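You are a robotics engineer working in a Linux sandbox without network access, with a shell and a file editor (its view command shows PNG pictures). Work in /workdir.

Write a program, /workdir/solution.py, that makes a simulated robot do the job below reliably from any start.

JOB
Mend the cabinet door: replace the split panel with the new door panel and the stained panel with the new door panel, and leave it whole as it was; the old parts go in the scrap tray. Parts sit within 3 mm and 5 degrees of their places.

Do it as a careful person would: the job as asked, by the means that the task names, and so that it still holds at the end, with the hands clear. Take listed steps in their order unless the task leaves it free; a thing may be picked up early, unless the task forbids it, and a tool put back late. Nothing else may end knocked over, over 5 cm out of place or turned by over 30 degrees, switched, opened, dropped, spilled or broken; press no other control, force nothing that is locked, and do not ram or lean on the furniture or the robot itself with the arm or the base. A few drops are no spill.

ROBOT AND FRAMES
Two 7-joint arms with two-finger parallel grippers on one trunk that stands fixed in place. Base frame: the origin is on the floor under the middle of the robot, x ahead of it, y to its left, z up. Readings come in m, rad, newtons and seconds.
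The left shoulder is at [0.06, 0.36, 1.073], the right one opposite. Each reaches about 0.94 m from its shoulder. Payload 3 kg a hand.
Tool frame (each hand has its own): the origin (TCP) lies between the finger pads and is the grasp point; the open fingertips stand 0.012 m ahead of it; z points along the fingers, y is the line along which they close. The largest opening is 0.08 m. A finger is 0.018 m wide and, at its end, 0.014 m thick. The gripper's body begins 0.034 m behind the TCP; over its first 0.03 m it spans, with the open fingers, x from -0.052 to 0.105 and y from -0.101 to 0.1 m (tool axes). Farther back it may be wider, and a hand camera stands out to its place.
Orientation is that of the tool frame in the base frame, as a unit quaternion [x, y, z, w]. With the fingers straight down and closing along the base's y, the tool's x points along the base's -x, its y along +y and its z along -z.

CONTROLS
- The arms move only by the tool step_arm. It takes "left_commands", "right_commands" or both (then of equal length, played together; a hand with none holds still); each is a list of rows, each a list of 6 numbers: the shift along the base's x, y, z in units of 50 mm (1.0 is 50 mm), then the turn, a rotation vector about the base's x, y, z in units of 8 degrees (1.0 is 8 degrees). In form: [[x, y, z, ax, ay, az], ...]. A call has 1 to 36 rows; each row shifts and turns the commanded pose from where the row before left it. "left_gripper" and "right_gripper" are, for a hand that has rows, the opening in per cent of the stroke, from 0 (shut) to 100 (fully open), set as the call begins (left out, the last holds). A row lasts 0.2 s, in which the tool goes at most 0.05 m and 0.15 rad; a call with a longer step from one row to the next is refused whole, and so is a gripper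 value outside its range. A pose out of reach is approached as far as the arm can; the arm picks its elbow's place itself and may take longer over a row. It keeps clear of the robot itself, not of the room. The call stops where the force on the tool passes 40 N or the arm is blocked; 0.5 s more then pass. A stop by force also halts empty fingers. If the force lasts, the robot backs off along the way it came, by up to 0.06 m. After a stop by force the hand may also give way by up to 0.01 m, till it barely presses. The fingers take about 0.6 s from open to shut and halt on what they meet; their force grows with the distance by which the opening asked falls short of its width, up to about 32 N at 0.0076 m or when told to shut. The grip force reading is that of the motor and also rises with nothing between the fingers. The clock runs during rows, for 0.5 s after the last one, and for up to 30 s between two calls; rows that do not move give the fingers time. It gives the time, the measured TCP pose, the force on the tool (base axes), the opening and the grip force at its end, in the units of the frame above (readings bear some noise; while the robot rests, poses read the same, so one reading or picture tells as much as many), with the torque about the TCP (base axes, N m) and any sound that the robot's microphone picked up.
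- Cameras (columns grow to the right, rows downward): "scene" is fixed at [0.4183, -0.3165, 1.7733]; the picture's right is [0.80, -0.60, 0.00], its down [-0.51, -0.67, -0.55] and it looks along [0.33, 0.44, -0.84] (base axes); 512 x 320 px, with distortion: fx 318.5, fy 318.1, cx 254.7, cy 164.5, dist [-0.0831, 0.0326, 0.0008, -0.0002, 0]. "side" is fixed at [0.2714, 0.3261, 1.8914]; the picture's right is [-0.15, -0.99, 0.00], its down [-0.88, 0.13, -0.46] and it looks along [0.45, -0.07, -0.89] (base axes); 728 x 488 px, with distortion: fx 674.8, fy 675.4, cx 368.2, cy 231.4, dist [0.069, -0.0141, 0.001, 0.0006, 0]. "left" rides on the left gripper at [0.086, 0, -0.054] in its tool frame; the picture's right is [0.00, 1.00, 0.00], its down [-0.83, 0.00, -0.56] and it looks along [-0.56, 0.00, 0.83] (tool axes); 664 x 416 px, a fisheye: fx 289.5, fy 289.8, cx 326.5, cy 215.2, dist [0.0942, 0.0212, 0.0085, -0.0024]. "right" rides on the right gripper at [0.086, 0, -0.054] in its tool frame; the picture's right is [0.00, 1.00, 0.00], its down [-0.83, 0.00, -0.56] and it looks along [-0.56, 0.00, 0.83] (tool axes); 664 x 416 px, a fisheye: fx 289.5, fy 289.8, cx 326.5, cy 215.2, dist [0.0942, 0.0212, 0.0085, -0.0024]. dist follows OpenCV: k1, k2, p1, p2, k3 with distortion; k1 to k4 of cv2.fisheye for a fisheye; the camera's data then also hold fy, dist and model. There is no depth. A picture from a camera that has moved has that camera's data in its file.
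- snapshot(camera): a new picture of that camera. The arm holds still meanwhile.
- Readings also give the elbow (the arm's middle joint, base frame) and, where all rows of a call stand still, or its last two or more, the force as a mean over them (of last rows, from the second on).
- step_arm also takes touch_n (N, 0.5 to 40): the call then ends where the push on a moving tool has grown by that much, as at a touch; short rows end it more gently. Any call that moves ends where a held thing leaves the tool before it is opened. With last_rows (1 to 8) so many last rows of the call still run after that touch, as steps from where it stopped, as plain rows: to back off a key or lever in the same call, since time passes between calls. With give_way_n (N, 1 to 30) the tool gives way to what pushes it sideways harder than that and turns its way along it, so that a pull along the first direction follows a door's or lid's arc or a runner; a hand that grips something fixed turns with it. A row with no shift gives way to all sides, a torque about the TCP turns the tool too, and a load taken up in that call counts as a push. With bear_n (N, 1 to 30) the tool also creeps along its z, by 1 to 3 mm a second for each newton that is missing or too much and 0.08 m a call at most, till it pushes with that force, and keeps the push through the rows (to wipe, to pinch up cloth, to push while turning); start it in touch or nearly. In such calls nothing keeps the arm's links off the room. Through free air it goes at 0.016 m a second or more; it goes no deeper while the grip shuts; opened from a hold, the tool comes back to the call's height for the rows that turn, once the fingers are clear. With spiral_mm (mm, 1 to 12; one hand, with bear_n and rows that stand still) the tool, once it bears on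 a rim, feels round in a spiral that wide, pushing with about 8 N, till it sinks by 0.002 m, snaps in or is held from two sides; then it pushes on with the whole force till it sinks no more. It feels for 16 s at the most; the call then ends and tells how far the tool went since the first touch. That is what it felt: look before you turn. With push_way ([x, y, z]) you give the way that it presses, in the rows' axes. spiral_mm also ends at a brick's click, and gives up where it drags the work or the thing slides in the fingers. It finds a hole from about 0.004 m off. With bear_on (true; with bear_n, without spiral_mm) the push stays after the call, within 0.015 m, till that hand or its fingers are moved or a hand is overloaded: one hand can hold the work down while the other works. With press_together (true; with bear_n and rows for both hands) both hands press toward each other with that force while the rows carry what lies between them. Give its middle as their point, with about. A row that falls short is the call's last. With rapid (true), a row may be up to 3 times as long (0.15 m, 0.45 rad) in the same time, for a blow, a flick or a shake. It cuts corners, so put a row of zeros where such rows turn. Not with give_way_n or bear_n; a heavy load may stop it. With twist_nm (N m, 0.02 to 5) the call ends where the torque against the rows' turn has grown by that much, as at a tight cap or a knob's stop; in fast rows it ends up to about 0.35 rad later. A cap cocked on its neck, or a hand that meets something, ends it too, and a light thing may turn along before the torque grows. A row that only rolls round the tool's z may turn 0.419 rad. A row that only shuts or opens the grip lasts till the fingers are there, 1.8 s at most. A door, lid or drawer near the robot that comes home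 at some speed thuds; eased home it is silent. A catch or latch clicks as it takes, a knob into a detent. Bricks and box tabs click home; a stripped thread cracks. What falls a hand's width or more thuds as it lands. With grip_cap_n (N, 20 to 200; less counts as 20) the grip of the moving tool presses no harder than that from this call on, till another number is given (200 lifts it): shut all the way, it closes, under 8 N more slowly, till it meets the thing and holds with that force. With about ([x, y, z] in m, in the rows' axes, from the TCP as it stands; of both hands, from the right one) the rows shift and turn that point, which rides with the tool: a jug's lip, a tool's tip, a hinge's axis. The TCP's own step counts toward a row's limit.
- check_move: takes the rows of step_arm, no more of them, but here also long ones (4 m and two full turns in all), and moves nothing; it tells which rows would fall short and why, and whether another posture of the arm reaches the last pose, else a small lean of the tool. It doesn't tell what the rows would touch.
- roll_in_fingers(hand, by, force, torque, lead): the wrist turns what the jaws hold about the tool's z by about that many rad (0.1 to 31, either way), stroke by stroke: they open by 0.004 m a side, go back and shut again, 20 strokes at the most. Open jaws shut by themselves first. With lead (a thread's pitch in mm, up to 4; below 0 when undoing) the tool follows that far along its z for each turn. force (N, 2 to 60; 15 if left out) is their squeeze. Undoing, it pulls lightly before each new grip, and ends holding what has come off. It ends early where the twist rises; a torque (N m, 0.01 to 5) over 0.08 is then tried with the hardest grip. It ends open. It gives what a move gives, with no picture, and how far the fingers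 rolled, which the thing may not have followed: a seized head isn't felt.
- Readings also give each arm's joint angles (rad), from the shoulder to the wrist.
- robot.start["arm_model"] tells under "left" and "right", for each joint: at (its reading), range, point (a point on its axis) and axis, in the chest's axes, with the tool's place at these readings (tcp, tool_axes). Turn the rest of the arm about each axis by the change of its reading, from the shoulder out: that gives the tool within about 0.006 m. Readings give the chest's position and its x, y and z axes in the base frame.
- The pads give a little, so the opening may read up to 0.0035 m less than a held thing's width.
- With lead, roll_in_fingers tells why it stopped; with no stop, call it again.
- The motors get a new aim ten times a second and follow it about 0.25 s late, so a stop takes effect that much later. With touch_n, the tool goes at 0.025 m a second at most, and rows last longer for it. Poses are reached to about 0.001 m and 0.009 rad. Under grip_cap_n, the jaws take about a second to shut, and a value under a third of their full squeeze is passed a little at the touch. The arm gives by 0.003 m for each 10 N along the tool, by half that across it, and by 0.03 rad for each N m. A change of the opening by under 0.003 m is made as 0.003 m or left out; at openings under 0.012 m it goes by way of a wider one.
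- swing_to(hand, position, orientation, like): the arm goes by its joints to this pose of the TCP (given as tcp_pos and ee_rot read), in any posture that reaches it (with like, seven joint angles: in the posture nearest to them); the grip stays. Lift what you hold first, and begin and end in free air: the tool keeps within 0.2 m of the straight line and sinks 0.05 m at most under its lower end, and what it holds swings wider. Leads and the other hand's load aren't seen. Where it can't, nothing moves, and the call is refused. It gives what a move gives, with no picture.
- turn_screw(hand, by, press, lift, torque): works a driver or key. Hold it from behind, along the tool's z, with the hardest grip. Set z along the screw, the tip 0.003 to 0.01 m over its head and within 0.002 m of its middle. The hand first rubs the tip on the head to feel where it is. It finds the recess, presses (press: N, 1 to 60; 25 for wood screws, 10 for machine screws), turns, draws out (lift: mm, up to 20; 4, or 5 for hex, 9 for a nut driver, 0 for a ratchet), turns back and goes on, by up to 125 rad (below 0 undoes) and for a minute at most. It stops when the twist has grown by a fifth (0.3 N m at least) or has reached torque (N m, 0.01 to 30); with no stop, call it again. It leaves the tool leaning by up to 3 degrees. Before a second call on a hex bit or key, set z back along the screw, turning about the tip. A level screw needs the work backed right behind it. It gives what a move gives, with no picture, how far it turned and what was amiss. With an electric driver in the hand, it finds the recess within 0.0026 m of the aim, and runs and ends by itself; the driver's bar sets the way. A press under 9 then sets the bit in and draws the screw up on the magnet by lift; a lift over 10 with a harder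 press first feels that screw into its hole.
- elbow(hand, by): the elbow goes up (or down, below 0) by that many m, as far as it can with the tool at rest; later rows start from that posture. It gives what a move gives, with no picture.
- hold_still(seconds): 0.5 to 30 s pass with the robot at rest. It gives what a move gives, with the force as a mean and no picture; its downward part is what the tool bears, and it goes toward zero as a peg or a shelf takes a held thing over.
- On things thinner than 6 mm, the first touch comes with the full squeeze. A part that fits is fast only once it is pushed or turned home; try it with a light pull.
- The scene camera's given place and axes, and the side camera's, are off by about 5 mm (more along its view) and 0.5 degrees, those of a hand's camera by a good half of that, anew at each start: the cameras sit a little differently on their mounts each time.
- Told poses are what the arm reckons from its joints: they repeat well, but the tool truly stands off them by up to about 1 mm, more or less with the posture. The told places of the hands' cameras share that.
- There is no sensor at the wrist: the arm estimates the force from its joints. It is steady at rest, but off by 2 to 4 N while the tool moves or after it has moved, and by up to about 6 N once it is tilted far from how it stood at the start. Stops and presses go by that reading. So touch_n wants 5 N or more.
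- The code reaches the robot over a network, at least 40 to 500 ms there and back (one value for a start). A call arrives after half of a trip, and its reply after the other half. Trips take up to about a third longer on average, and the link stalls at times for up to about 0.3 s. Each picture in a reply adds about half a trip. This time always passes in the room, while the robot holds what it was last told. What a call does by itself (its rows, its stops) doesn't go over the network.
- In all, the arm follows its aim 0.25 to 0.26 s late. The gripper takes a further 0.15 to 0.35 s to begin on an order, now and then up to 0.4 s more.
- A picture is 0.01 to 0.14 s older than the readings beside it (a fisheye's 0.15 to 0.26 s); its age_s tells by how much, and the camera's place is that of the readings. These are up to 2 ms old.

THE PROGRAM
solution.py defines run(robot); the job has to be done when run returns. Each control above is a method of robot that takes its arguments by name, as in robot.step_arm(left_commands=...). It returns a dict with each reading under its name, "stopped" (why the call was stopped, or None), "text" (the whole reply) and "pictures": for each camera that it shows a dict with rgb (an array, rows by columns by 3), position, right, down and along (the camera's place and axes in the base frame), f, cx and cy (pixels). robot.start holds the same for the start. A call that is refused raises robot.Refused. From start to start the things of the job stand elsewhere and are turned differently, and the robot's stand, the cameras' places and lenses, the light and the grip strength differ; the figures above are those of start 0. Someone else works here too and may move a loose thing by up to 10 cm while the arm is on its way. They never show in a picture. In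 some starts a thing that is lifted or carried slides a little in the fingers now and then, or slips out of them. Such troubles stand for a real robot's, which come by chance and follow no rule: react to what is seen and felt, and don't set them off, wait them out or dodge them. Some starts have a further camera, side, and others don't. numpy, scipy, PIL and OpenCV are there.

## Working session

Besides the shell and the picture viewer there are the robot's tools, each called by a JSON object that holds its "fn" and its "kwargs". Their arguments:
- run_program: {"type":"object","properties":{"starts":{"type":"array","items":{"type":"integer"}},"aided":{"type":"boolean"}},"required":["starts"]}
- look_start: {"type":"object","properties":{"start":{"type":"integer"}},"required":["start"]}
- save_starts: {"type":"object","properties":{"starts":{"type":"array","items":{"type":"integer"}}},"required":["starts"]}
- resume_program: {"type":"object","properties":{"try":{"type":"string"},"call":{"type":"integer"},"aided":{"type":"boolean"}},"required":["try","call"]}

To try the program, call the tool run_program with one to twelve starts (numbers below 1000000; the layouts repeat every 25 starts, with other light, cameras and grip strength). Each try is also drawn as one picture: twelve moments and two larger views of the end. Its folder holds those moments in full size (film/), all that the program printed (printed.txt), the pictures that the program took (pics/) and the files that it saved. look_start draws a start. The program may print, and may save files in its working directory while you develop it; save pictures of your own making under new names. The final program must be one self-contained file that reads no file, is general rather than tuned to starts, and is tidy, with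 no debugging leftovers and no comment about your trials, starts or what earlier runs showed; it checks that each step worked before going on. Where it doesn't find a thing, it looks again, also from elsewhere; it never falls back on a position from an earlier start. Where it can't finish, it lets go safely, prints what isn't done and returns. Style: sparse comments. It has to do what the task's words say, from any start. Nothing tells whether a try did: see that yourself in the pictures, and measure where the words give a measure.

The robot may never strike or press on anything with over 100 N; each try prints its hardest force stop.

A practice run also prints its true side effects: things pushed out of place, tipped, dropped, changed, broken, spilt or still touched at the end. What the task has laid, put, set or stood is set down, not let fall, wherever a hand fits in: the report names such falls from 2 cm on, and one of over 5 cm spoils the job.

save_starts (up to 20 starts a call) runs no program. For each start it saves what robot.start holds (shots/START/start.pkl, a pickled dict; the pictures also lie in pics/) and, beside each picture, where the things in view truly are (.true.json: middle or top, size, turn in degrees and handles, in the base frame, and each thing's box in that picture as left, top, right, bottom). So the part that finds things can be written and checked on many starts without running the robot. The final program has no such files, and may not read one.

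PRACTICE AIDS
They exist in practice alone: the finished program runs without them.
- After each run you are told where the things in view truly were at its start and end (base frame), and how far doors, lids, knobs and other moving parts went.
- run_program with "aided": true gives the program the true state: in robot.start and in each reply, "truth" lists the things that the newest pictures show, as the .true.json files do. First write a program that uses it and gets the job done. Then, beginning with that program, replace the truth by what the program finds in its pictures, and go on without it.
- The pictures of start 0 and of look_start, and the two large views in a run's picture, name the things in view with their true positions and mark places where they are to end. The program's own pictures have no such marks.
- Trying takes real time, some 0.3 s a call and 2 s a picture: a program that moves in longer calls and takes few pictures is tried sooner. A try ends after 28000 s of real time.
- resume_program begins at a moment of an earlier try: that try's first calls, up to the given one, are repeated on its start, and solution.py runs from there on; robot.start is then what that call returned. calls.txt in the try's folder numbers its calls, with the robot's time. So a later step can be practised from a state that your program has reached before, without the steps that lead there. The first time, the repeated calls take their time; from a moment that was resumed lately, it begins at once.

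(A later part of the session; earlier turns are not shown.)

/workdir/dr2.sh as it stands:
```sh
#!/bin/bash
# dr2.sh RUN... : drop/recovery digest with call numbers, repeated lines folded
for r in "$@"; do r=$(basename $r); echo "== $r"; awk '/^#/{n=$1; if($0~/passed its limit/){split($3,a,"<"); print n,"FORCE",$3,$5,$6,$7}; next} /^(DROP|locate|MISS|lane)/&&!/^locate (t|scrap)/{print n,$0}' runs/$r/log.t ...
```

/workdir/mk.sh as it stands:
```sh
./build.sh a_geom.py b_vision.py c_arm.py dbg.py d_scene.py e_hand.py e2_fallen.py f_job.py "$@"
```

{"fn": "resume_program", "kwargs": {"try": "070_start122", "call": 222, "aided": true}}

```text
start 122: the program ran to its end; ended at 685 s after 46 calls; force stops 1, the hardest at 40 N; side effects: none; picture: runs/075_start122/film.png
truly, at the start (base frame, m): door rail middle [0.71, 0.29, 0.911], turned -90.0 degrees; door panel middle [0.794, 0.544, 0.802], turned -111.0 degrees; door panel middle [0.85, 0.523, 0.802], turned -111.0 degrees; door panel middle [0.71, 0.189, 0.841], turned -90.0 degrees; walnut peg middle [0.7, 0.449, 0.911], turned -90.0 degrees; walnut peg middle [0.7, 0.131, 0.911], turned -90.0 degrees; split panel middle [0.71, 0.391, 0.841], turned -90.0 degrees; stained panel middle [0.71, 0.29, 0.841], turned -90.0 degrees; scrap tray inside top [0.799, -0.072, 0.746], turned -92.0 degrees; panelled door frame middle [0.71, 0.29, 0.842], turned -90.0 degrees; scrap tray middle [0.799, -0.072, 0.757], turned -92.0 degrees
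truly, at the end (base frame, m): door rail middle [0.71, 0.289, 0.911], turned -90.0 degrees; door panel middle [0.71, 0.39, 0.841], turned -90.0 degrees; door panel middle [0.71, 0.289, 0.841], turned -90.0 degrees; door panel middle [0.71, 0.189, 0.841], turned -90.0 degrees; walnut peg middle [0.7, 0.448, 0.911], turned -90.0 degrees; walnut peg middle [0.613, 0.061, 0.747], turned -90.0 degrees; split panel middle [0.823, -0.026, 0.752], turned 83.0 degrees; stained panel middle [0.829, -0.048, 0.764], turned -92.0 degrees; scrap tray inside top [0.799, -0.072, 0.746], turned -92.0 degrees; panelled door frame middle [0.71, 0.289, 0.842], turned -90.0 degrees; panel stand middle [0.821, 0.534, 0.764], turned -111.0 degrees
```

```bash
cd /workdir && grep -E '^(MISS|gauge|grip|feed|seated|rail|snap)' runs/075_start122/log.txt | sed 's/  */ /g'
```

```text
grip [ 0. 0. -4.5 0. 0. 0. ] 0.021 0.043
gauge 0.81 [-0.1 -1.5 0.9 -0.2 -0. -0.2]
rail y -2.1
gauge 0.75 [ 0.3 0.1 -0.9 0.4 0.2 0. ]
feed short -0.0
seated 0.91 [-0. -0. 0. 0.1 0. -0. ] 0.3
grip [-12.5 0. 6.8 0. 0. 90. ] 0.0148 0.037
gauge 0.73 [-0.4 0.2 0.3 0. -0.3 0.1]
snap False
snap True
```

```bash
cd /workdir && ls runs | tail -3 && grep -c 'passed its limit' runs/075_start122/log.txt; grep -n 'leeway\|heading' src/[a-f]*.py | cut -c1-150; mkdir -p bak/v5a && cp src/*.py bak/v5a/
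cat > src/z_cfg.py <<'E'

DROP_SEED, DROP_STOP = 7, False
DROP_WHAT = [("scrap the split panel", 0.17, 0.85), ("scrap the stained panel", 0.17, 0.75)]
E
./mk.sh z_cfg.py z_drop.py
```

```text
073_start117
074_start125
075_start122
0
src/b_vision.py:282:def turns(headings, axis="x", angles=(0,), spins=(0,)):
src/b_vision.py:283:    return [turn("z", h) @ turn(axis, a) @ turn("z", s) for h, a, s in product(headings, angles, spins)]
src/d_scene.py:40:        self.heading = Thing([], np.eye(4))  # Turns as the rail does, whose two ends look alike.
src/d_scene.py:41:        self.held, self.held_gap, self.blocked, self.leeway, self.blemishes = None, 0, [], 0.004, {}
src/d_scene.py:127:        self.heading.rest_on(None)
src/e_hand.py:64:        limits = (0.69, self.leeway), (0.708, self.leeway), (0.708, 0.002)
src/e_hand.py:77:            self.heading.rest_on(self.arm if part is self.rail else None)
src/f_job.py:12:        self.blocked, self.leeway = [], 0.004
src/f_job.py:75:            self.leeway = 0.006
src/f_job.py:243:        goal = self.line_up(RAIL_SEAT, attempt, (0, 180) if rail.pose[:3, 1] @ self.heading.pose[:3, 1] > 0 else (180, 0))
src/f_job.py:263:        if self.heading.pose[1, 1] < 0 and attempt < 6:
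```

{"fn": "run_program", "kwargs": {"starts": [12,13,14,15,16,17,18,19,20,21], "aided": true}}

```text
start 12: the program ran to its end; ended at 576 s after 247 calls; force stops 0; side effects: none; picture: runs/076_start12/film.png
truly, at the start (base frame, m): door rail middle [0.71, 0.29, 0.911], turned -90.0 degrees; door panel middle [0.71, 0.595, 0.802], turned -112.0 degrees; door panel middle [0.766, 0.573, 0.802], turned -112.0 degrees; door panel middle [0.71, 0.189, 0.841], turned -90.0 degrees; walnut peg middle [0.7, 0.449, 0.911], turned -90.0 degrees; walnut peg middle [0.7, 0.131, 0.911], turned -90.0 degrees; split panel middle [0.71, 0.391, 0.841], turned -90.0 degrees; stained panel middle [0.71, 0.29, 0.841], turned -90.0 degrees; scrap tray inside top [0.739, -0.066, 0.746], turned -80.0 degrees; panelled door frame middle [0.71, 0.29, 0.842], turned -90.0 degrees
truly, at the end (base frame, m): door rail middle [0.709, 0.289, 0.911], turned -90.0 degrees; door panel middle [0.71, 0.39, 0.841], turned -90.0 degrees; door panel middle [0.709, 0.289, 0.841], turned -90.0 degrees; door panel middle [0.71, 0.188, 0.841], turned -90.0 degrees; walnut peg middle [0.7, 0.448, 0.911], turned -90.0 degrees; walnut peg middle [0.7, 0.13, 0.911], turned -90.0 degrees; split panel middle [0.757, -0.016, 0.752], turned 99.0 degrees; stained panel middle [0.757, -0.108, 0.754], turned -72.0 degrees; scrap tray inside top [0.739, -0.066, 0.746], turned -80.0 degrees; panelled door frame middle [0.71, 0.289, 0.842], turned -90.0 degrees; panel stand middle [0.738, 0.584, 0.764], turned -112.0 degrees

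start 13: the program ran to its end; ended at 513 s after 230 calls; force stops 0; side effects: none; picture: runs/076_start13/film.png
truly, at the start (base frame, m): door rail middle [0.71, 0.29, 0.911], turned -90.0 degrees; door panel middle [0.658, 0.568, 0.802], turned -88.0 degrees; door panel middle [0.718, 0.571, 0.802], turned -88.0 degrees; door panel middle [0.71, 0.189, 0.841], turned -90.0 degrees; walnut peg middle [0.7, 0.449, 0.911], turned -90.0 degrees; walnut peg middle [0.7, 0.131, 0.911], turned -90.0 degrees; split panel middle [0.71, 0.391, 0.841], turned -90.0 degrees; stained panel middle [0.71, 0.29, 0.841], turned -90.0 degrees; scrap tray inside top [0.666, -0.094, 0.746], turned -91.0 degrees; scrap tray middle [0.666, -0.094, 0.757], turned -91.0 degrees; panelled door frame middle [0.71, 0.29, 0.842], turned -90.0 degrees; leaflet middle [0.973, 0.035, 0.873], turned -78.0 degrees
truly, at the end (base frame, m): door rail middle [0.709, 0.289, 0.911], turned -90.0 degrees; door panel middle [0.71, 0.391, 0.841], turned -90.0 degrees; door panel middle [0.709, 0.29, 0.841], turned -90.0 degrees; door panel middle [0.71, 0.188, 0.841], turned -90.0 degrees; walnut peg middle [0.7, 0.449, 0.911], turned -90.0 degrees; walnut peg middle [0.7, 0.131, 0.911], turned -90.0 degrees; split panel middle [0.684, -0.077, 0.752], turned 70.0 degrees; stained panel middle [0.694, -0.147, 0.758], turned -92.0 degrees; scrap tray inside top [0.667, -0.094, 0.746], turned -91.0 degrees; panelled door frame middle [0.71, 0.29, 0.842], turned -90.0 degrees; panel stand middle [0.688, 0.569, 0.764], turned -88.0 degrees

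start 14: the program ran to its end; ended at 790 s after 300 calls; force stops 0; side effects: door peg1 on the floor; picture: runs/076_start14/film.png
truly, at the start (base frame, m): door rail middle [0.71, 0.29, 0.911], turned -90.0 degrees; door panel middle [0.678, 0.647, 0.802], turned -114.0 degrees; door panel middle [0.733, 0.623, 0.802], turned -114.0 degrees; door panel middle [0.71, 0.189, 0.841], turned -90.0 degrees; walnut peg middle [0.7, 0.449, 0.911], turned -90.0 degrees; walnut peg middle [0.7, 0.131, 0.911], turned -90.0 degrees; split panel middle [0.71, 0.391, 0.841], turned -90.0 degrees; stained panel middle [0.71, 0.29, 0.841], turned -90.0 degrees; scrap tray inside top [0.682, -0.075, 0.746], turned -99.0 degrees; scrap tray middle [0.682, -0.075, 0.757], turned -99.0 degrees
truly, at the end (base frame, m): door rail middle [0.709, 0.289, 0.911], turned -90.0 degrees; door panel middle [0.709, 0.39, 0.841], turned -90.0 degrees; door panel middle [0.71, 0.29, 0.841], turned -90.0 degrees; door panel middle [0.71, 0.188, 0.841], turned -90.0 degrees; walnut peg middle [0.337, 0.746, 0.007], turned 29.0 degrees; walnut peg middle [0.7, 0.13, 0.911], turned -90.0 degrees; split panel middle [0.703, -0.11, 0.754], turned -100.0 degrees; stained panel middle [0.715, -0.03, 0.752], turned -99.0 degrees; scrap tray inside top [0.682, -0.075, 0.746], turned -99.0 degrees; scrap tray middle [0.682, -0.075, 0.757], turned -99.0 degrees; panelled door frame middle [0.71, 0.289, 0.842], turned -90.0 degrees
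Stopped because a part is nowhere to be seen. Not done: put the first peg back.

start 15: the program ran to its end; ended at 683 s after 268 calls; force stops 1, the hardest at 40 N; side effects: none; picture: runs/076_start15/film.png
truly, at the start (base frame, m): door rail middle [0.71, 0.29, 0.911], turned -90.0 degrees; door panel middle [0.701, 0.554, 0.802], turned -80.0 degrees; door panel middle [0.76, 0.564, 0.802], turned -80.0 degrees; door panel middle [0.71, 0.189, 0.841], turned -90.0 degrees; walnut peg middle [0.7, 0.449, 0.911], turned -90.0 degrees; walnut peg middle [0.7, 0.131, 0.911], turned -90.0 degrees; split panel middle [0.71, 0.391, 0.841], turned -90.0 degrees; stained panel middle [0.71, 0.29, 0.841], turned -90.0 degrees; scrap tray inside top [0.76, -0.095, 0.746], turned -98.0 degrees; panelled door frame middle [0.71, 0.29, 0.842], turned -90.0 degrees
truly, at the end (base frame, m): door rail middle [0.71, 0.289, 0.911], turned -90.0 degrees; door panel middle [0.71, 0.391, 0.841], turned -90.0 degrees; door panel middle [0.71, 0.29, 0.841], turned -90.0 degrees; door panel middle [0.71, 0.189, 0.841], turned -90.0 degrees; walnut peg middle [0.7, 0.449, 0.911], turned -90.0 degrees; walnut peg middle [0.7, 0.131, 0.911], turned -90.0 degrees; split panel middle [0.785, -0.05, 0.752], turned 80.0 degrees; stained panel middle [0.775, -0.128, 0.754], turned -104.0 degrees; scrap tray inside top [0.76, -0.095, 0.746], turned -98.0 degrees; scrap tray middle [0.76, -0.095, 0.757], turned -98.0 degrees; leaflet middle [1.026, 0.041, 0.873], turned -83.0 degrees; panelled door frame middle [0.71, 0.29, 0.842], turned -90.0 degrees

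start 16: the program ran to its end; ended at 600 s after 256 calls; force stops 0; side effects: none; picture: runs/076_start16/film.png
truly, at the start (base frame, m): door rail middle [0.71, 0.29, 0.911], turned -90.0 degrees; door panel middle [0.607, 0.59, 0.802], turned -92.0 degrees; door panel middle [0.667, 0.588, 0.802], turned -92.0 degrees; door panel middle [0.71, 0.189, 0.841], turned -90.0 degrees; walnut peg middle [0.7, 0.449, 0.911], turned -90.0 degrees; walnut peg middle [0.7, 0.131, 0.911], turned -90.0 degrees; split panel middle [0.71, 0.391, 0.841], turned -90.0 degrees; stained panel middle [0.71, 0.29, 0.841], turned -90.0 degrees; scrap tray inside top [0.725, -0.094, 0.746], turned -66.0 degrees; panel stand middle [0.637, 0.589, 0.764], turned -92.0 degrees; panelled door frame middle [0.71, 0.29, 0.842], turned -90.0 degrees
truly, at the end (base frame, m): door rail middle [0.71, 0.291, 0.911], turned -90.0 degrees; door panel middle [0.71, 0.393, 0.841], turned -90.0 degrees; door panel middle [0.71, 0.292, 0.841], turned -90.0 degrees; door panel middle [0.71, 0.19, 0.841], turned -90.0 degrees; walnut peg middle [0.7, 0.45, 0.911], turned 90.0 degrees; walnut peg middle [0.7, 0.132, 0.911], turned -90.0 degrees; split panel middle [0.72, -0.035, 0.752], turned -70.0 degrees; stained panel middle [0.754, -0.089, 0.757], turned -65.0 degrees; scrap tray inside top [0.725, -0.094, 0.746], turned -66.0 degrees; panelled door frame middle [0.71, 0.291, 0.842], turned -90.0 degrees; panel stand middle [0.637, 0.589, 0.764], turned -92.0 degrees

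start 17: the program ran to its end; ended at 508 s after 226 calls; force stops 0; side effects: none; picture: runs/076_start17/film.png
truly, at the start (base frame, m): door rail middle [0.71, 0.29, 0.911], turned -90.0 degrees; door panel middle [0.681, 0.605, 0.802], turned -127.0 degrees; door panel middle [0.729, 0.569, 0.802], turned -127.0 degrees; door panel middle [0.71, 0.189, 0.841], turned -90.0 degrees; walnut peg middle [0.7, 0.449, 0.911], turned -90.0 degrees; walnut peg middle [0.7, 0.131, 0.911], turned -90.0 degrees; split panel middle [0.71, 0.391, 0.841], turned -90.0 degrees; stained panel middle [0.71, 0.29, 0.841], turned -90.0 degrees; scrap tray inside top [0.697, -0.032, 0.746], turned -89.0 degrees; panelled door frame middle [0.71, 0.29, 0.842], turned -90.0 degrees; panel stand middle [0.705, 0.587, 0.764], turned -127.0 degrees; scrap tray middle [0.697, -0.032, 0.757], turned -89.0 degrees
truly, at the end (base frame, m): door rail middle [0.71, 0.289, 0.911], turned -90.0 degrees; door panel middle [0.71, 0.39, 0.841], turned -90.0 degrees; door panel middle [0.71, 0.289, 0.841], turned -90.0 degrees; door panel middle [0.71, 0.188, 0.841], turned -90.0 degrees; walnut peg middle [0.7, 0.448, 0.911], turned -90.0 degrees; walnut peg middle [0.7, 0.13, 0.911], turned -90.0 degrees; split panel middle [0.723, -0.032, 0.752], turned 88.0 degrees; stained panel middle [0.718, -0.089, 0.758], turned -87.0 degrees; scrap tray inside top [0.697, -0.032, 0.746], turned -89.0 degrees; panelled door frame middle [0.71, 0.289, 0.842], turned -90.0 degrees; panel stand middle [0.705, 0.587, 0.764], turned -127.0 degrees; scrap tray middle [0.697, -0.032, 0.757], turned -89.0 degrees

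start 18: the program ran to its end; ended at 666 s after 266 calls; force stops 0; side effects: none; picture: runs/076_start18/film.png
truly, at the start (base frame, m): door rail middle [0.71, 0.29, 0.911], turned -90.0 degrees; door panel middle [0.768, 0.563, 0.802], turned -84.0 degrees; door panel middle [0.827, 0.569, 0.802], turned -84.0 degrees; door panel middle [0.71, 0.189, 0.841], turned -90.0 degrees; walnut peg middle [0.7, 0.449, 0.911], turned -90.0 degrees; walnut peg middle [0.7, 0.131, 0.911], turned -90.0 degrees; split panel middle [0.71, 0.391, 0.841], turned -90.0 degrees; stained panel middle [0.71, 0.29, 0.841], turned -90.0 degrees; scrap tray inside top [0.742, -0.087, 0.746], turned -115.0 degrees; panelled door frame middle [0.71, 0.29, 0.842], turned -90.0 degrees
truly, at the end (base frame, m): door rail middle [0.71, 0.289, 0.911], turned -90.0 degrees; door panel middle [0.71, 0.39, 0.841], turned -90.0 degrees; door panel middle [0.71, 0.289, 0.841], turned -90.0 degrees; door panel middle [0.71, 0.188, 0.841], turned -90.0 degrees; walnut peg middle [0.7, 0.448, 0.911], turned -90.0 degrees; walnut peg middle [0.7, 0.13, 0.911], turned -90.0 degrees; split panel middle [0.778, -0.052, 0.752], turned 63.0 degrees; stained panel middle [0.753, -0.129, 0.754], turned -116.0 degrees; scrap tray inside top [0.742, -0.087, 0.746], turned -115.0 degrees; scrap tray middle [0.742, -0.087, 0.757], turned -115.0 degrees; leaflet middle [1.078, 0.035, 0.873], turned -89.0 degrees; panelled door frame middle [0.71, 0.289, 0.842], turned -90.0 degrees

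start 19: the program ran to its end; ended at 784 s after 287 calls; force stops 1, the hardest at 40 N; side effects: door split on the floor; picture: runs/076_start19/film.png
truly, at the start (base frame, m): door rail middle [0.71, 0.34, 0.911], turned -90.0 degrees; door panel middle [0.678, 0.665, 0.802], turned -109.0 degrees; door panel middle [0.735, 0.646, 0.802], turned -109.0 degrees; door panel middle [0.71, 0.239, 0.841], turned -90.0 degrees; walnut peg middle [0.7, 0.499, 0.911], turned -90.0 degrees; walnut peg middle [0.7, 0.181, 0.911], turned -90.0 degrees; split panel middle [0.71, 0.441, 0.841], turned -90.0 degrees; stained panel middle [0.71, 0.34, 0.841], turned -90.0 degrees; scrap tray inside top [0.676, -0.033, 0.746], turned -99.0 degrees; scrap tray middle [0.676, -0.033, 0.757], turned -99.0 degrees; panelled door frame middle [0.71, 0.34, 0.842], turned -90.0 degrees
truly, at the end (base frame, m): door rail middle [0.709, 0.339, 0.911], turned -90.0 degrees; door panel middle [0.709, 0.44, 0.841], turned -90.0 degrees; door panel middle [0.709, 0.339, 0.841], turned -90.0 degrees; door panel middle [0.71, 0.238, 0.841], turned -90.0 degrees; walnut peg middle [0.7, 0.498, 0.911], turned -90.0 degrees; walnut peg middle [0.7, 0.18, 0.911], turned -90.0 degrees; split panel middle [0.414, -0.29, 0.006], turned -158.0 degrees; stained panel middle [0.705, 0.011, 0.752], turned -99.0 degrees; scrap tray inside top [0.676, -0.033, 0.746], turned -99.0 degrees; scrap tray middle [0.676, -0.033, 0.757], turned -99.0 degrees; panelled door frame middle [0.71, 0.339, 0.842], turned -90.0 degrees; leaflet middle [0.967, -0.005, 0.873], turned -107.0 degrees
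Stopped because a part is nowhere to be seen. Not done: scrap the split panel.

start 20: the program ran to its end; ended at 785 s after 299 calls; force stops 0; side effects: none; picture: runs/076_start20/film.png
truly, at the start (base frame, m): door rail middle [0.71, 0.29, 0.911], turned -90.0 degrees; door panel middle [0.747, 0.565, 0.802], turned -62.0 degrees; door panel middle [0.8, 0.594, 0.802], turned -62.0 degrees; door panel middle [0.71, 0.189, 0.841], turned -90.0 degrees; walnut peg middle [0.7, 0.449, 0.911], turned -90.0 degrees; walnut peg middle [0.7, 0.131, 0.911], turned -90.0 degrees; split panel middle [0.71, 0.391, 0.841], turned -90.0 degrees; stained panel middle [0.71, 0.29, 0.841], turned -90.0 degrees; scrap tray inside top [0.686, -0.044, 0.746], turned -78.0 degrees; scrap tray middle [0.686, -0.044, 0.757], turned -78.0 degrees
truly, at the end (base frame, m): door rail middle [0.709, 0.289, 0.911], turned -90.0 degrees; door panel middle [0.709, 0.39, 0.841], turned -90.0 degrees; door panel middle [0.71, 0.289, 0.841], turned -90.0 degrees; door panel middle [0.71, 0.188, 0.841], turned -90.0 degrees; walnut peg middle [0.7, 0.448, 0.911], turned -90.0 degrees; walnut peg middle [0.7, 0.13, 0.911], turned -89.0 degrees; split panel middle [0.699, 0.009, 0.752], turned 97.0 degrees; stained panel middle [0.718, -0.071, 0.754], turned 100.0 degrees; scrap tray inside top [0.686, -0.044, 0.746], turned -78.0 degrees; panelled door frame middle [0.71, 0.289, 0.842], turned -90.0 degrees; scrap tray middle [0.686, -0.044, 0.757], turned -78.0 degrees; leaflet middle [0.987, 0.019, 0.873], turned -104.0 degrees

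start 21: the program ran to its end; ended at 600 s after 259 calls; force stops 0; side effects: none; picture: runs/076_start21/film.png
truly, at the start (base frame, m): door rail middle [0.71, 0.29, 0.911], turned -90.0 degrees; door panel middle [0.61, 0.596, 0.802], turned -88.0 degrees; door panel middle [0.67, 0.598, 0.802], turned -88.0 degrees; door panel middle [0.71, 0.189, 0.841], turned -90.0 degrees; walnut peg middle [0.7, 0.449, 0.911], turned -90.0 degrees; walnut peg middle [0.7, 0.131, 0.911], turned -90.0 degrees; split panel middle [0.71, 0.391, 0.841], turned -90.0 degrees; stained panel middle [0.71, 0.29, 0.841], turned -90.0 degrees; scrap tray inside top [0.69, -0.057, 0.746], turned -93.0 degrees; scrap tray middle [0.69, -0.057, 0.757], turned -93.0 degrees; panelled door frame middle [0.71, 0.29, 0.842], turned -90.0 degrees; panel stand middle [0.64, 0.597, 0.764], turned -88.0 degrees
truly, at the end (base frame, m): door rail middle [0.709, 0.289, 0.911], turned -90.0 degrees; door panel middle [0.709, 0.39, 0.841], turned -90.0 degrees; door panel middle [0.71, 0.289, 0.841], turned -90.0 degrees; door panel middle [0.71, 0.189, 0.841], turned -90.0 degrees; walnut peg middle [0.7, 0.449, 0.911], turned -90.0 degrees; walnut peg middle [0.7, 0.131, 0.911], turned -90.0 degrees; split panel middle [0.71, -0.057, 0.752], turned 83.0 degrees; stained panel middle [0.723, 0.0, 0.758], turned -94.0 degrees; scrap tray inside top [0.69, -0.056, 0.746], turned -94.0 degrees; panelled door frame middle [0.71, 0.29, 0.842], turned -90.0 degrees; panel stand middle [0.64, 0.597, 0.764], turned -88.0 degrees; scrap tray middle [0.69, -0.056, 0.757], turned -94.0 degrees
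```

```bash
cd /workdir; ls runs | tail -20; N=26 ./dr2.sh runs/076_*14* runs/076_*16* runs/076_*19* 2>&1 | cut -c1-220 | head -150
```

```text
070_start124
070_start125
070_start126
070_start127
070_start128
071_start117
072_start117
073_start117
074_start125
075_start122
076_start12
076_start13
076_start14
076_start15
076_start16
076_start17
076_start18
076_start19
076_start20
076_start21
== 076_start14
#73 DROP scrap the split panel [0.6004, 0.3397, 0.8841] 0.0
#74 MISS scrap a part slipped out of the fingers
#82 locate pale 3 0 [599 470 763 -64 89 102.6]
#84 MISS scrap there is no room to tip a panel up
#92 MISS scrap the arm did not get where it was sent
   (+5 alike)
#112 MISS waits the arm did not get where it was sent
#147 lane 0.012
#201 MISS fit_peg a part lies where the fingers cannot take it
   (+7 alike)
#201 MISS waits a part lies where the fingers cannot take it
#233 locate pale 3 0.89 [609 478 744 -68 68 69.8]
#233 locate drag left 6 6 [ -0 0 -10 0 0 140 ] [609 478 739 0 0 90.1] [566 433 739 0 0 45.1]
#241 locate drag left 3 3 [ -0 0 -10 0 0 0 ] [581 440 739 0 0 69.1] [566 425 739 0 0 39.1]
#249 locate drag left 2 2 [ -0 0 -10 0 0 0 ] [572 426 739 0 0 55.3] [566 426 739 0 0 40.3]
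#257 locate brink left 19 [532 400 746 48 94 94.6] [ 0 12 -42 11 -11 89.4]
#264 lane 0.012
#281 locate brown 1 0.05 [696 441 910 -0 0 0.9]
#283 locate brown 2 0.07 [ 708 582 747 -0 -0 -146.2]
#286 locate brown 3 0.47 [530 44 747 0 0 -7.7]
#288 locate brown 4 0.37 [530 44 747 0 0 -6.7]
#290 locate brown 5 0.37 [530 44 747 0 0 -6.7]
#292 locate brown 6 0.23 [524 53 747 0 0 2.7]
#294 locate brown 7 0 [750 665 747 0 0 95.2]
#296 locate brown 8 0 [750 665 747 0 0 95.2]
#298 locate brown 9 0.12 [752 663 747 0 0 25.2]
== 076_start16
#71 DROP scrap the split panel [0.6745, 0.3728, 1.0357] 0.0
#72 MISS scrap a part slipped out of the fingers
#79 locate pale 3 0.89 [ 711 378 928 -1 -167 -59.4]
#92 lane 0.012
   (+1 alike)
#207 MISS fit_peg the fingers missed the part
#208 locate brown 1 0.83 [606 346 746 0 0 -16.3]
== 076_start19
#72 DROP scrap the split panel [0.6736, 0.4212, 1.0436] 0.0
#73 MISS scrap a part slipped out of the fingers
#80 locate pale 3 0.86 [631 349 769 -55 86 85.1]
#80 MISS waits a fallen panel has to wait till the rail is off the bench
#223 locate pale 3 0.82 [634 349 752 72 59 -58.3]
#223 locate drag left 4 4 [ -0 0 -10 -0 0 -80 ] [634 349 739 0 0 -87.8] [604 349 739 0 0 -87.8]
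#229 FORCE move<drag<retrieve [0.6277, 0.3498, 0.7716]
#230 locate drag left 3 3 [ -0 0 -10 0 0 100 ] [623 349 739 0 0 90.1] [603 349 739 0 0 90.1]
#238 locate drag left 6 6 [ -0 0 -10 0 0 120 ] [615 350 739 0 0 89.9] [565 350 739 0 0 44.9]
#246 locate drag left 4 4 [ -0 0 -10 -0 -0 -140 ] [596 345 739 0 0 84.6] [566 345 739 0 0 39.6]
#254 locate brink left 18 [531 328 746 54 88 88.5] [ 0 12 -37 11 -11 89.4]
#260 lane 0.012
#266 MISS scrap a part slipped out of the fingers
#273 locate pale 3 0.45 [666 653 803 -16 29 -15.6]
#275 locate pale 4 0.45 [666 653 803 -16 29 -15.6]
#277 locate pale 5 0.24 [666 657 799 2 22 -20 ]
#279 locate pale 6 0.28 [635 -72 803 21 88 6 ]
#281 locate pale 7 0.26 [ 733 -234 825 46 104 -10.5]
#283 locate pale 8 0.22 [ 740 -238 832 23 101 -14.5]
#285 locate pale 9 0 [748 654 799 -4 2 -19.6]
#285 MISS waits a part is nowhere to be seen
```

```bash
cd /workdir; wc -l src/*.py; cat dr2.sh brief.sh lg.sh mk.sh clean.sh
```

```text
  244 src/a_geom.py
  316 src/b_vision.py
  147 src/c_arm.py
  329 src/d_scene.py
   30 src/dbg.py
  245 src/e2_fallen.py
  203 src/e_hand.py
  364 src/f_job.py
   15 src/t_survey.py
    3 src/z_cfg.py
   17 src/z_dev.py
   40 src/z_drop.py
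 1953 total
#!/bin/bash
# dr2.sh RUN... : drop/recovery digest with call numbers, repeated lines folded
for r in "$@"; do r=$(basename $r); echo "== $r"; awk '/^#/{n=$1; if($0~/passed its limit/){split($3,a,"<"); print n,"FORCE",$3,$5,$6,$7}; next} /^(DROP|locate|MISS|lane)/&&!/^locate (t|scrap)/{print n,$0}' runs/$r/log.txt | sed 's/  */ /g; s/:[0-9]*//g; s/\.[0-9] / /g; s/\. / /g' | cut -c1-${W:-100} | awk '{k=$2 $3 $4 $5 $6; if(k==p){c++; next} if(c) print "   (+" c " alike)"; c=0; p=k; print} END{if(c) print "   (+" c " alike)"}' | head -${N:-30}; done
#!/bin/bash
# compact lines per run
for r in "$@"; do echo "== $r $(cat runs/$r/printed.txt | head -3 | cut -c1-120 | tr '\n' ' ')"; awk '/^#/{n=$1; if($0~/passed its limit|held thing/) print "  ",n,"FORCE/LOST",$3; next} /^(MISS|DROP)/{print "  ",n,$0} /^snap/{s=s substr($2,1,1)} /^peg out/{s=s " " $4 " "} /^feed/{f=f " " $3} /^gauge/{if(!g||$2<g)g=$2} /^match (set|tray)/{if(!ms||$3<ms)ms=$3; next} /^match/{if(!m||$3<m)m=$3} /^seated/{if(!se||$2<se)se=$2} /^locate (brown|red|pale)/{print "  ",n,$0} END{print "   pegs",s,"| short",f,"| min gauge",g,"match",m,"set",ms,"seated",se}' runs/$r/log.txt | sed 's/  */ /g' | cut -c1-200; done
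#!/bin/bash
# lg.sh RUN [from [to]] : log without plain travels
awk -v a=${2:-0} -v b=${3:-99999} '/^#/{n=substr($1,2)+0} n>=a&&n<=b' runs/$1/log.txt | sed 's/ hardest press of base, trunk or arm so far: [0-9]* N//; s/stopped in row [0-9]* ([a-z]* hand): the force on the tool changed.*/TOUCH/; s/; the commanded.*//; s/:[0-9]*//g; s/<persist//' | awk '!/^#/ || !/travel<go|travel<inspect/ || /stopped|leant|heard/' | sed 's/  */ /g' | cut -c1-170
./build.sh a_geom.py b_vision.py c_arm.py dbg.py d_scene.py e_hand.py e2_fallen.py f_job.py "$@"
#!/bin/bash
# final build: no dbg, no notes
cd /workdir/src; cat a_geom.py b_vision.py c_arm.py d_scene.py e_hand.py e2_fallen.py f_job.py | grep -v '^\s*note(' > ../solution.py; python3 -m py_compile ../solution.py; grep -n 'note(\|mm(' ../solution.py; wc -l ../solution.py
```

```bash
cd /workdir; ./lg.sh 076_start16 190 240 | head -70; ls runs/076_start16 runs/076_start16/film
```

```text
gauge 0.85 [ 0.3 -2.5 1. -0.5 0.1 -0.3]
#191 464s move<travel<fit_rail l [0.7096, 0.2964, 0.9642] F [0.1, 0.1, 1.5] g 0.021
#192 470s move<shove<fit_rail l [0.7101, 0.2964, 0.9467] F [1.1, -0.3, -0.4] g 0.021
#193 472s move<shove<fit_rail l [0.7106, 0.2921, 0.9468] F [0.4, 0.1, -0.5] g 0.021
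rail y -1.6
#194 477s move<shove<fit_rail l [0.7102, 0.2918, 0.9405] F [0.3, 0.3, -0.9] g 0.021
#195 482s move<shove<fit_rail l [0.71, 0.2922, 0.9053] F [-1.2, 0.4, 2.8] g 0.021
gauge 0.81 [ 0.1 0.1 -0.3 0.2 0.1 0.1]
feed short 0.5
#197 484s move<grip<let_go l [0.7099, 0.2921, 0.9036] F [1.5, -0.1, 0.9] g 0.0431
#198 486s move<travel<let_go l [0.71, 0.2914, 0.9644] F [0.3, -0.5, 0.4] g 0.0431
seated 0.91 [-0. 0. 0. 0.1 0. 0. ] 0.4
match brown 0.84 0.1 0.3
grip [-12.5 0. 6.8 0. 0. 90. ] 0.0148 0.037
#203 495s move<travel<grasp l [0.6184, 0.4085, 0.7938] F [0.2, -0.7, 1.6] g 0.037
#204 498s move<grasp<pick l [0.6184, 0.4081, 0.753] F [0.2, 0.5, 1.6] g 0.037
#205 500s move<grip<grasp l [0.6183, 0.4083, 0.7528] F [0.3, 0.6, 0.8] g 0.0
#206 502s move<grip<grasp l [0.6183, 0.4083, 0.7528] F [0.3, 0.5, 0.8] g 0.037
#207 504s move<travel<grasp l [0.6182, 0.4084, 0.8178] F [0.4, -0.3, 1.3] g 0.037
MISS fit_peg the fingers missed the part
locate brown 1 0.83 [606.3 346.2 746.4 0. 0. -16.3]
match brown 0.84 0.8 0.8
grip [-12.5 0. 6.8 0. 0. 90. ] 0.0148 0.037
#212 513s move<travel<grasp l [0.5944, 0.3498, 0.7929] F [1.5, -0.2, 1.7] g 0.037
#213 516s move<grasp<pick l [0.595, 0.3502, 0.7534] F [-0.5, 0.0, 1.3] g 0.037
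#214 518s move<grip<grasp l [0.5949, 0.3502, 0.7533] F [0.7, 0.5, 0.8] g 0.0134
#215 519s move<shove<pick l [0.5948, 0.35, 0.7731] F [0.8, -0.2, 1.1] g 0.0134
gauge 0.71 [-1.4 0.1 1.4 0. 2.5 0. ]
#218 524s move<travel<start_peg l [0.664, 0.4502, 0.9153] F [-1.0, 0.1, 0.4] g 0.0134
#219 530s move<shove<start_peg l [0.6747, 0.45, 0.9152] F [-4.3, -0.6, 2.7] g 0.0134 TOUCH
#220 534s move<start_peg<fit_peg l [0.6817, 0.4496, 0.9159] F [-0.6, -0.5, 1.8] g 0.0134 the left tool went since the first touch [0.0067, -0.0005, 0.0006] stopped in row
peg depth -6.9
#221 535s move<shove<start_peg l [0.6837, 0.4498, 0.916] F [-1.3, -0.2, 0.1] g 0.0134 TOUCH
snap False
#222 536s move<shove<start_peg l [0.6825, 0.4496, 0.9156] F [-0.7, 1.0, -1.2] g 0.0134
#223 538s move<grip<let_go l [0.6825, 0.4496, 0.9157] F [-0.3, -0.1, -0.6] g 0.0356
#224 540s move<travel<let_go l [0.6823, 0.4492, 0.9759] F [0.1, -0.3, 2.1] g 0.0356
peg out 0.79 -4.7
#228 546s move<fit_peg l [0.6585, 0.4506, 0.9123] F [0.2, -0.3, 0.7] g 0.0
#229 549s move<fit_peg l [0.673, 0.4509, 0.9117] F [-22.1, -0.5, 5.6] g 0.0 heard snap
snap True
#230 551s move<travel<fit_peg l [0.6574, 0.4504, 0.9224] F [-1.4, -0.1, 1.1] g 0.0
peg out 0.83 0.3
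match brown 0.85 0.2 0.7
grip [-12.5 0. 6.8 0. 0. 90. ] 0.0148 0.037
#235 560s move<travel<grasp l [0.6003, 0.0641, 0.7928] F [0.2, -0.7, 0.7] g 0.0361
#236 563s move<grasp<pick l [0.6, 0.0637, 0.7527] F [0.6, -0.2, 0.7] g 0.0361
#237 565s move<grip<grasp l [0.6003, 0.064, 0.7528] F [0.8, -0.2, 0.9] g 0.0134
#238 567s move<shove<pick l [0.6003, 0.0638, 0.7723] F [0.3, 0.5, 0.5] g 0.0134
gauge 0.63 [ 0.2 0.2 1. 0. -0. -0. ]
runs/076_start16:
calls.txt
film
film.png
log.pkl
log.txt
pics
printed.txt
solution.py

runs/076_start16/film:
00_0s.png
01_31s.png
02_61s.png
03_86s.png
04_114s.png
05_152s.png
06_198s.png
07_254s.png
08_319s.png
09_402s.png
10_498s.png
11_600s.png
```

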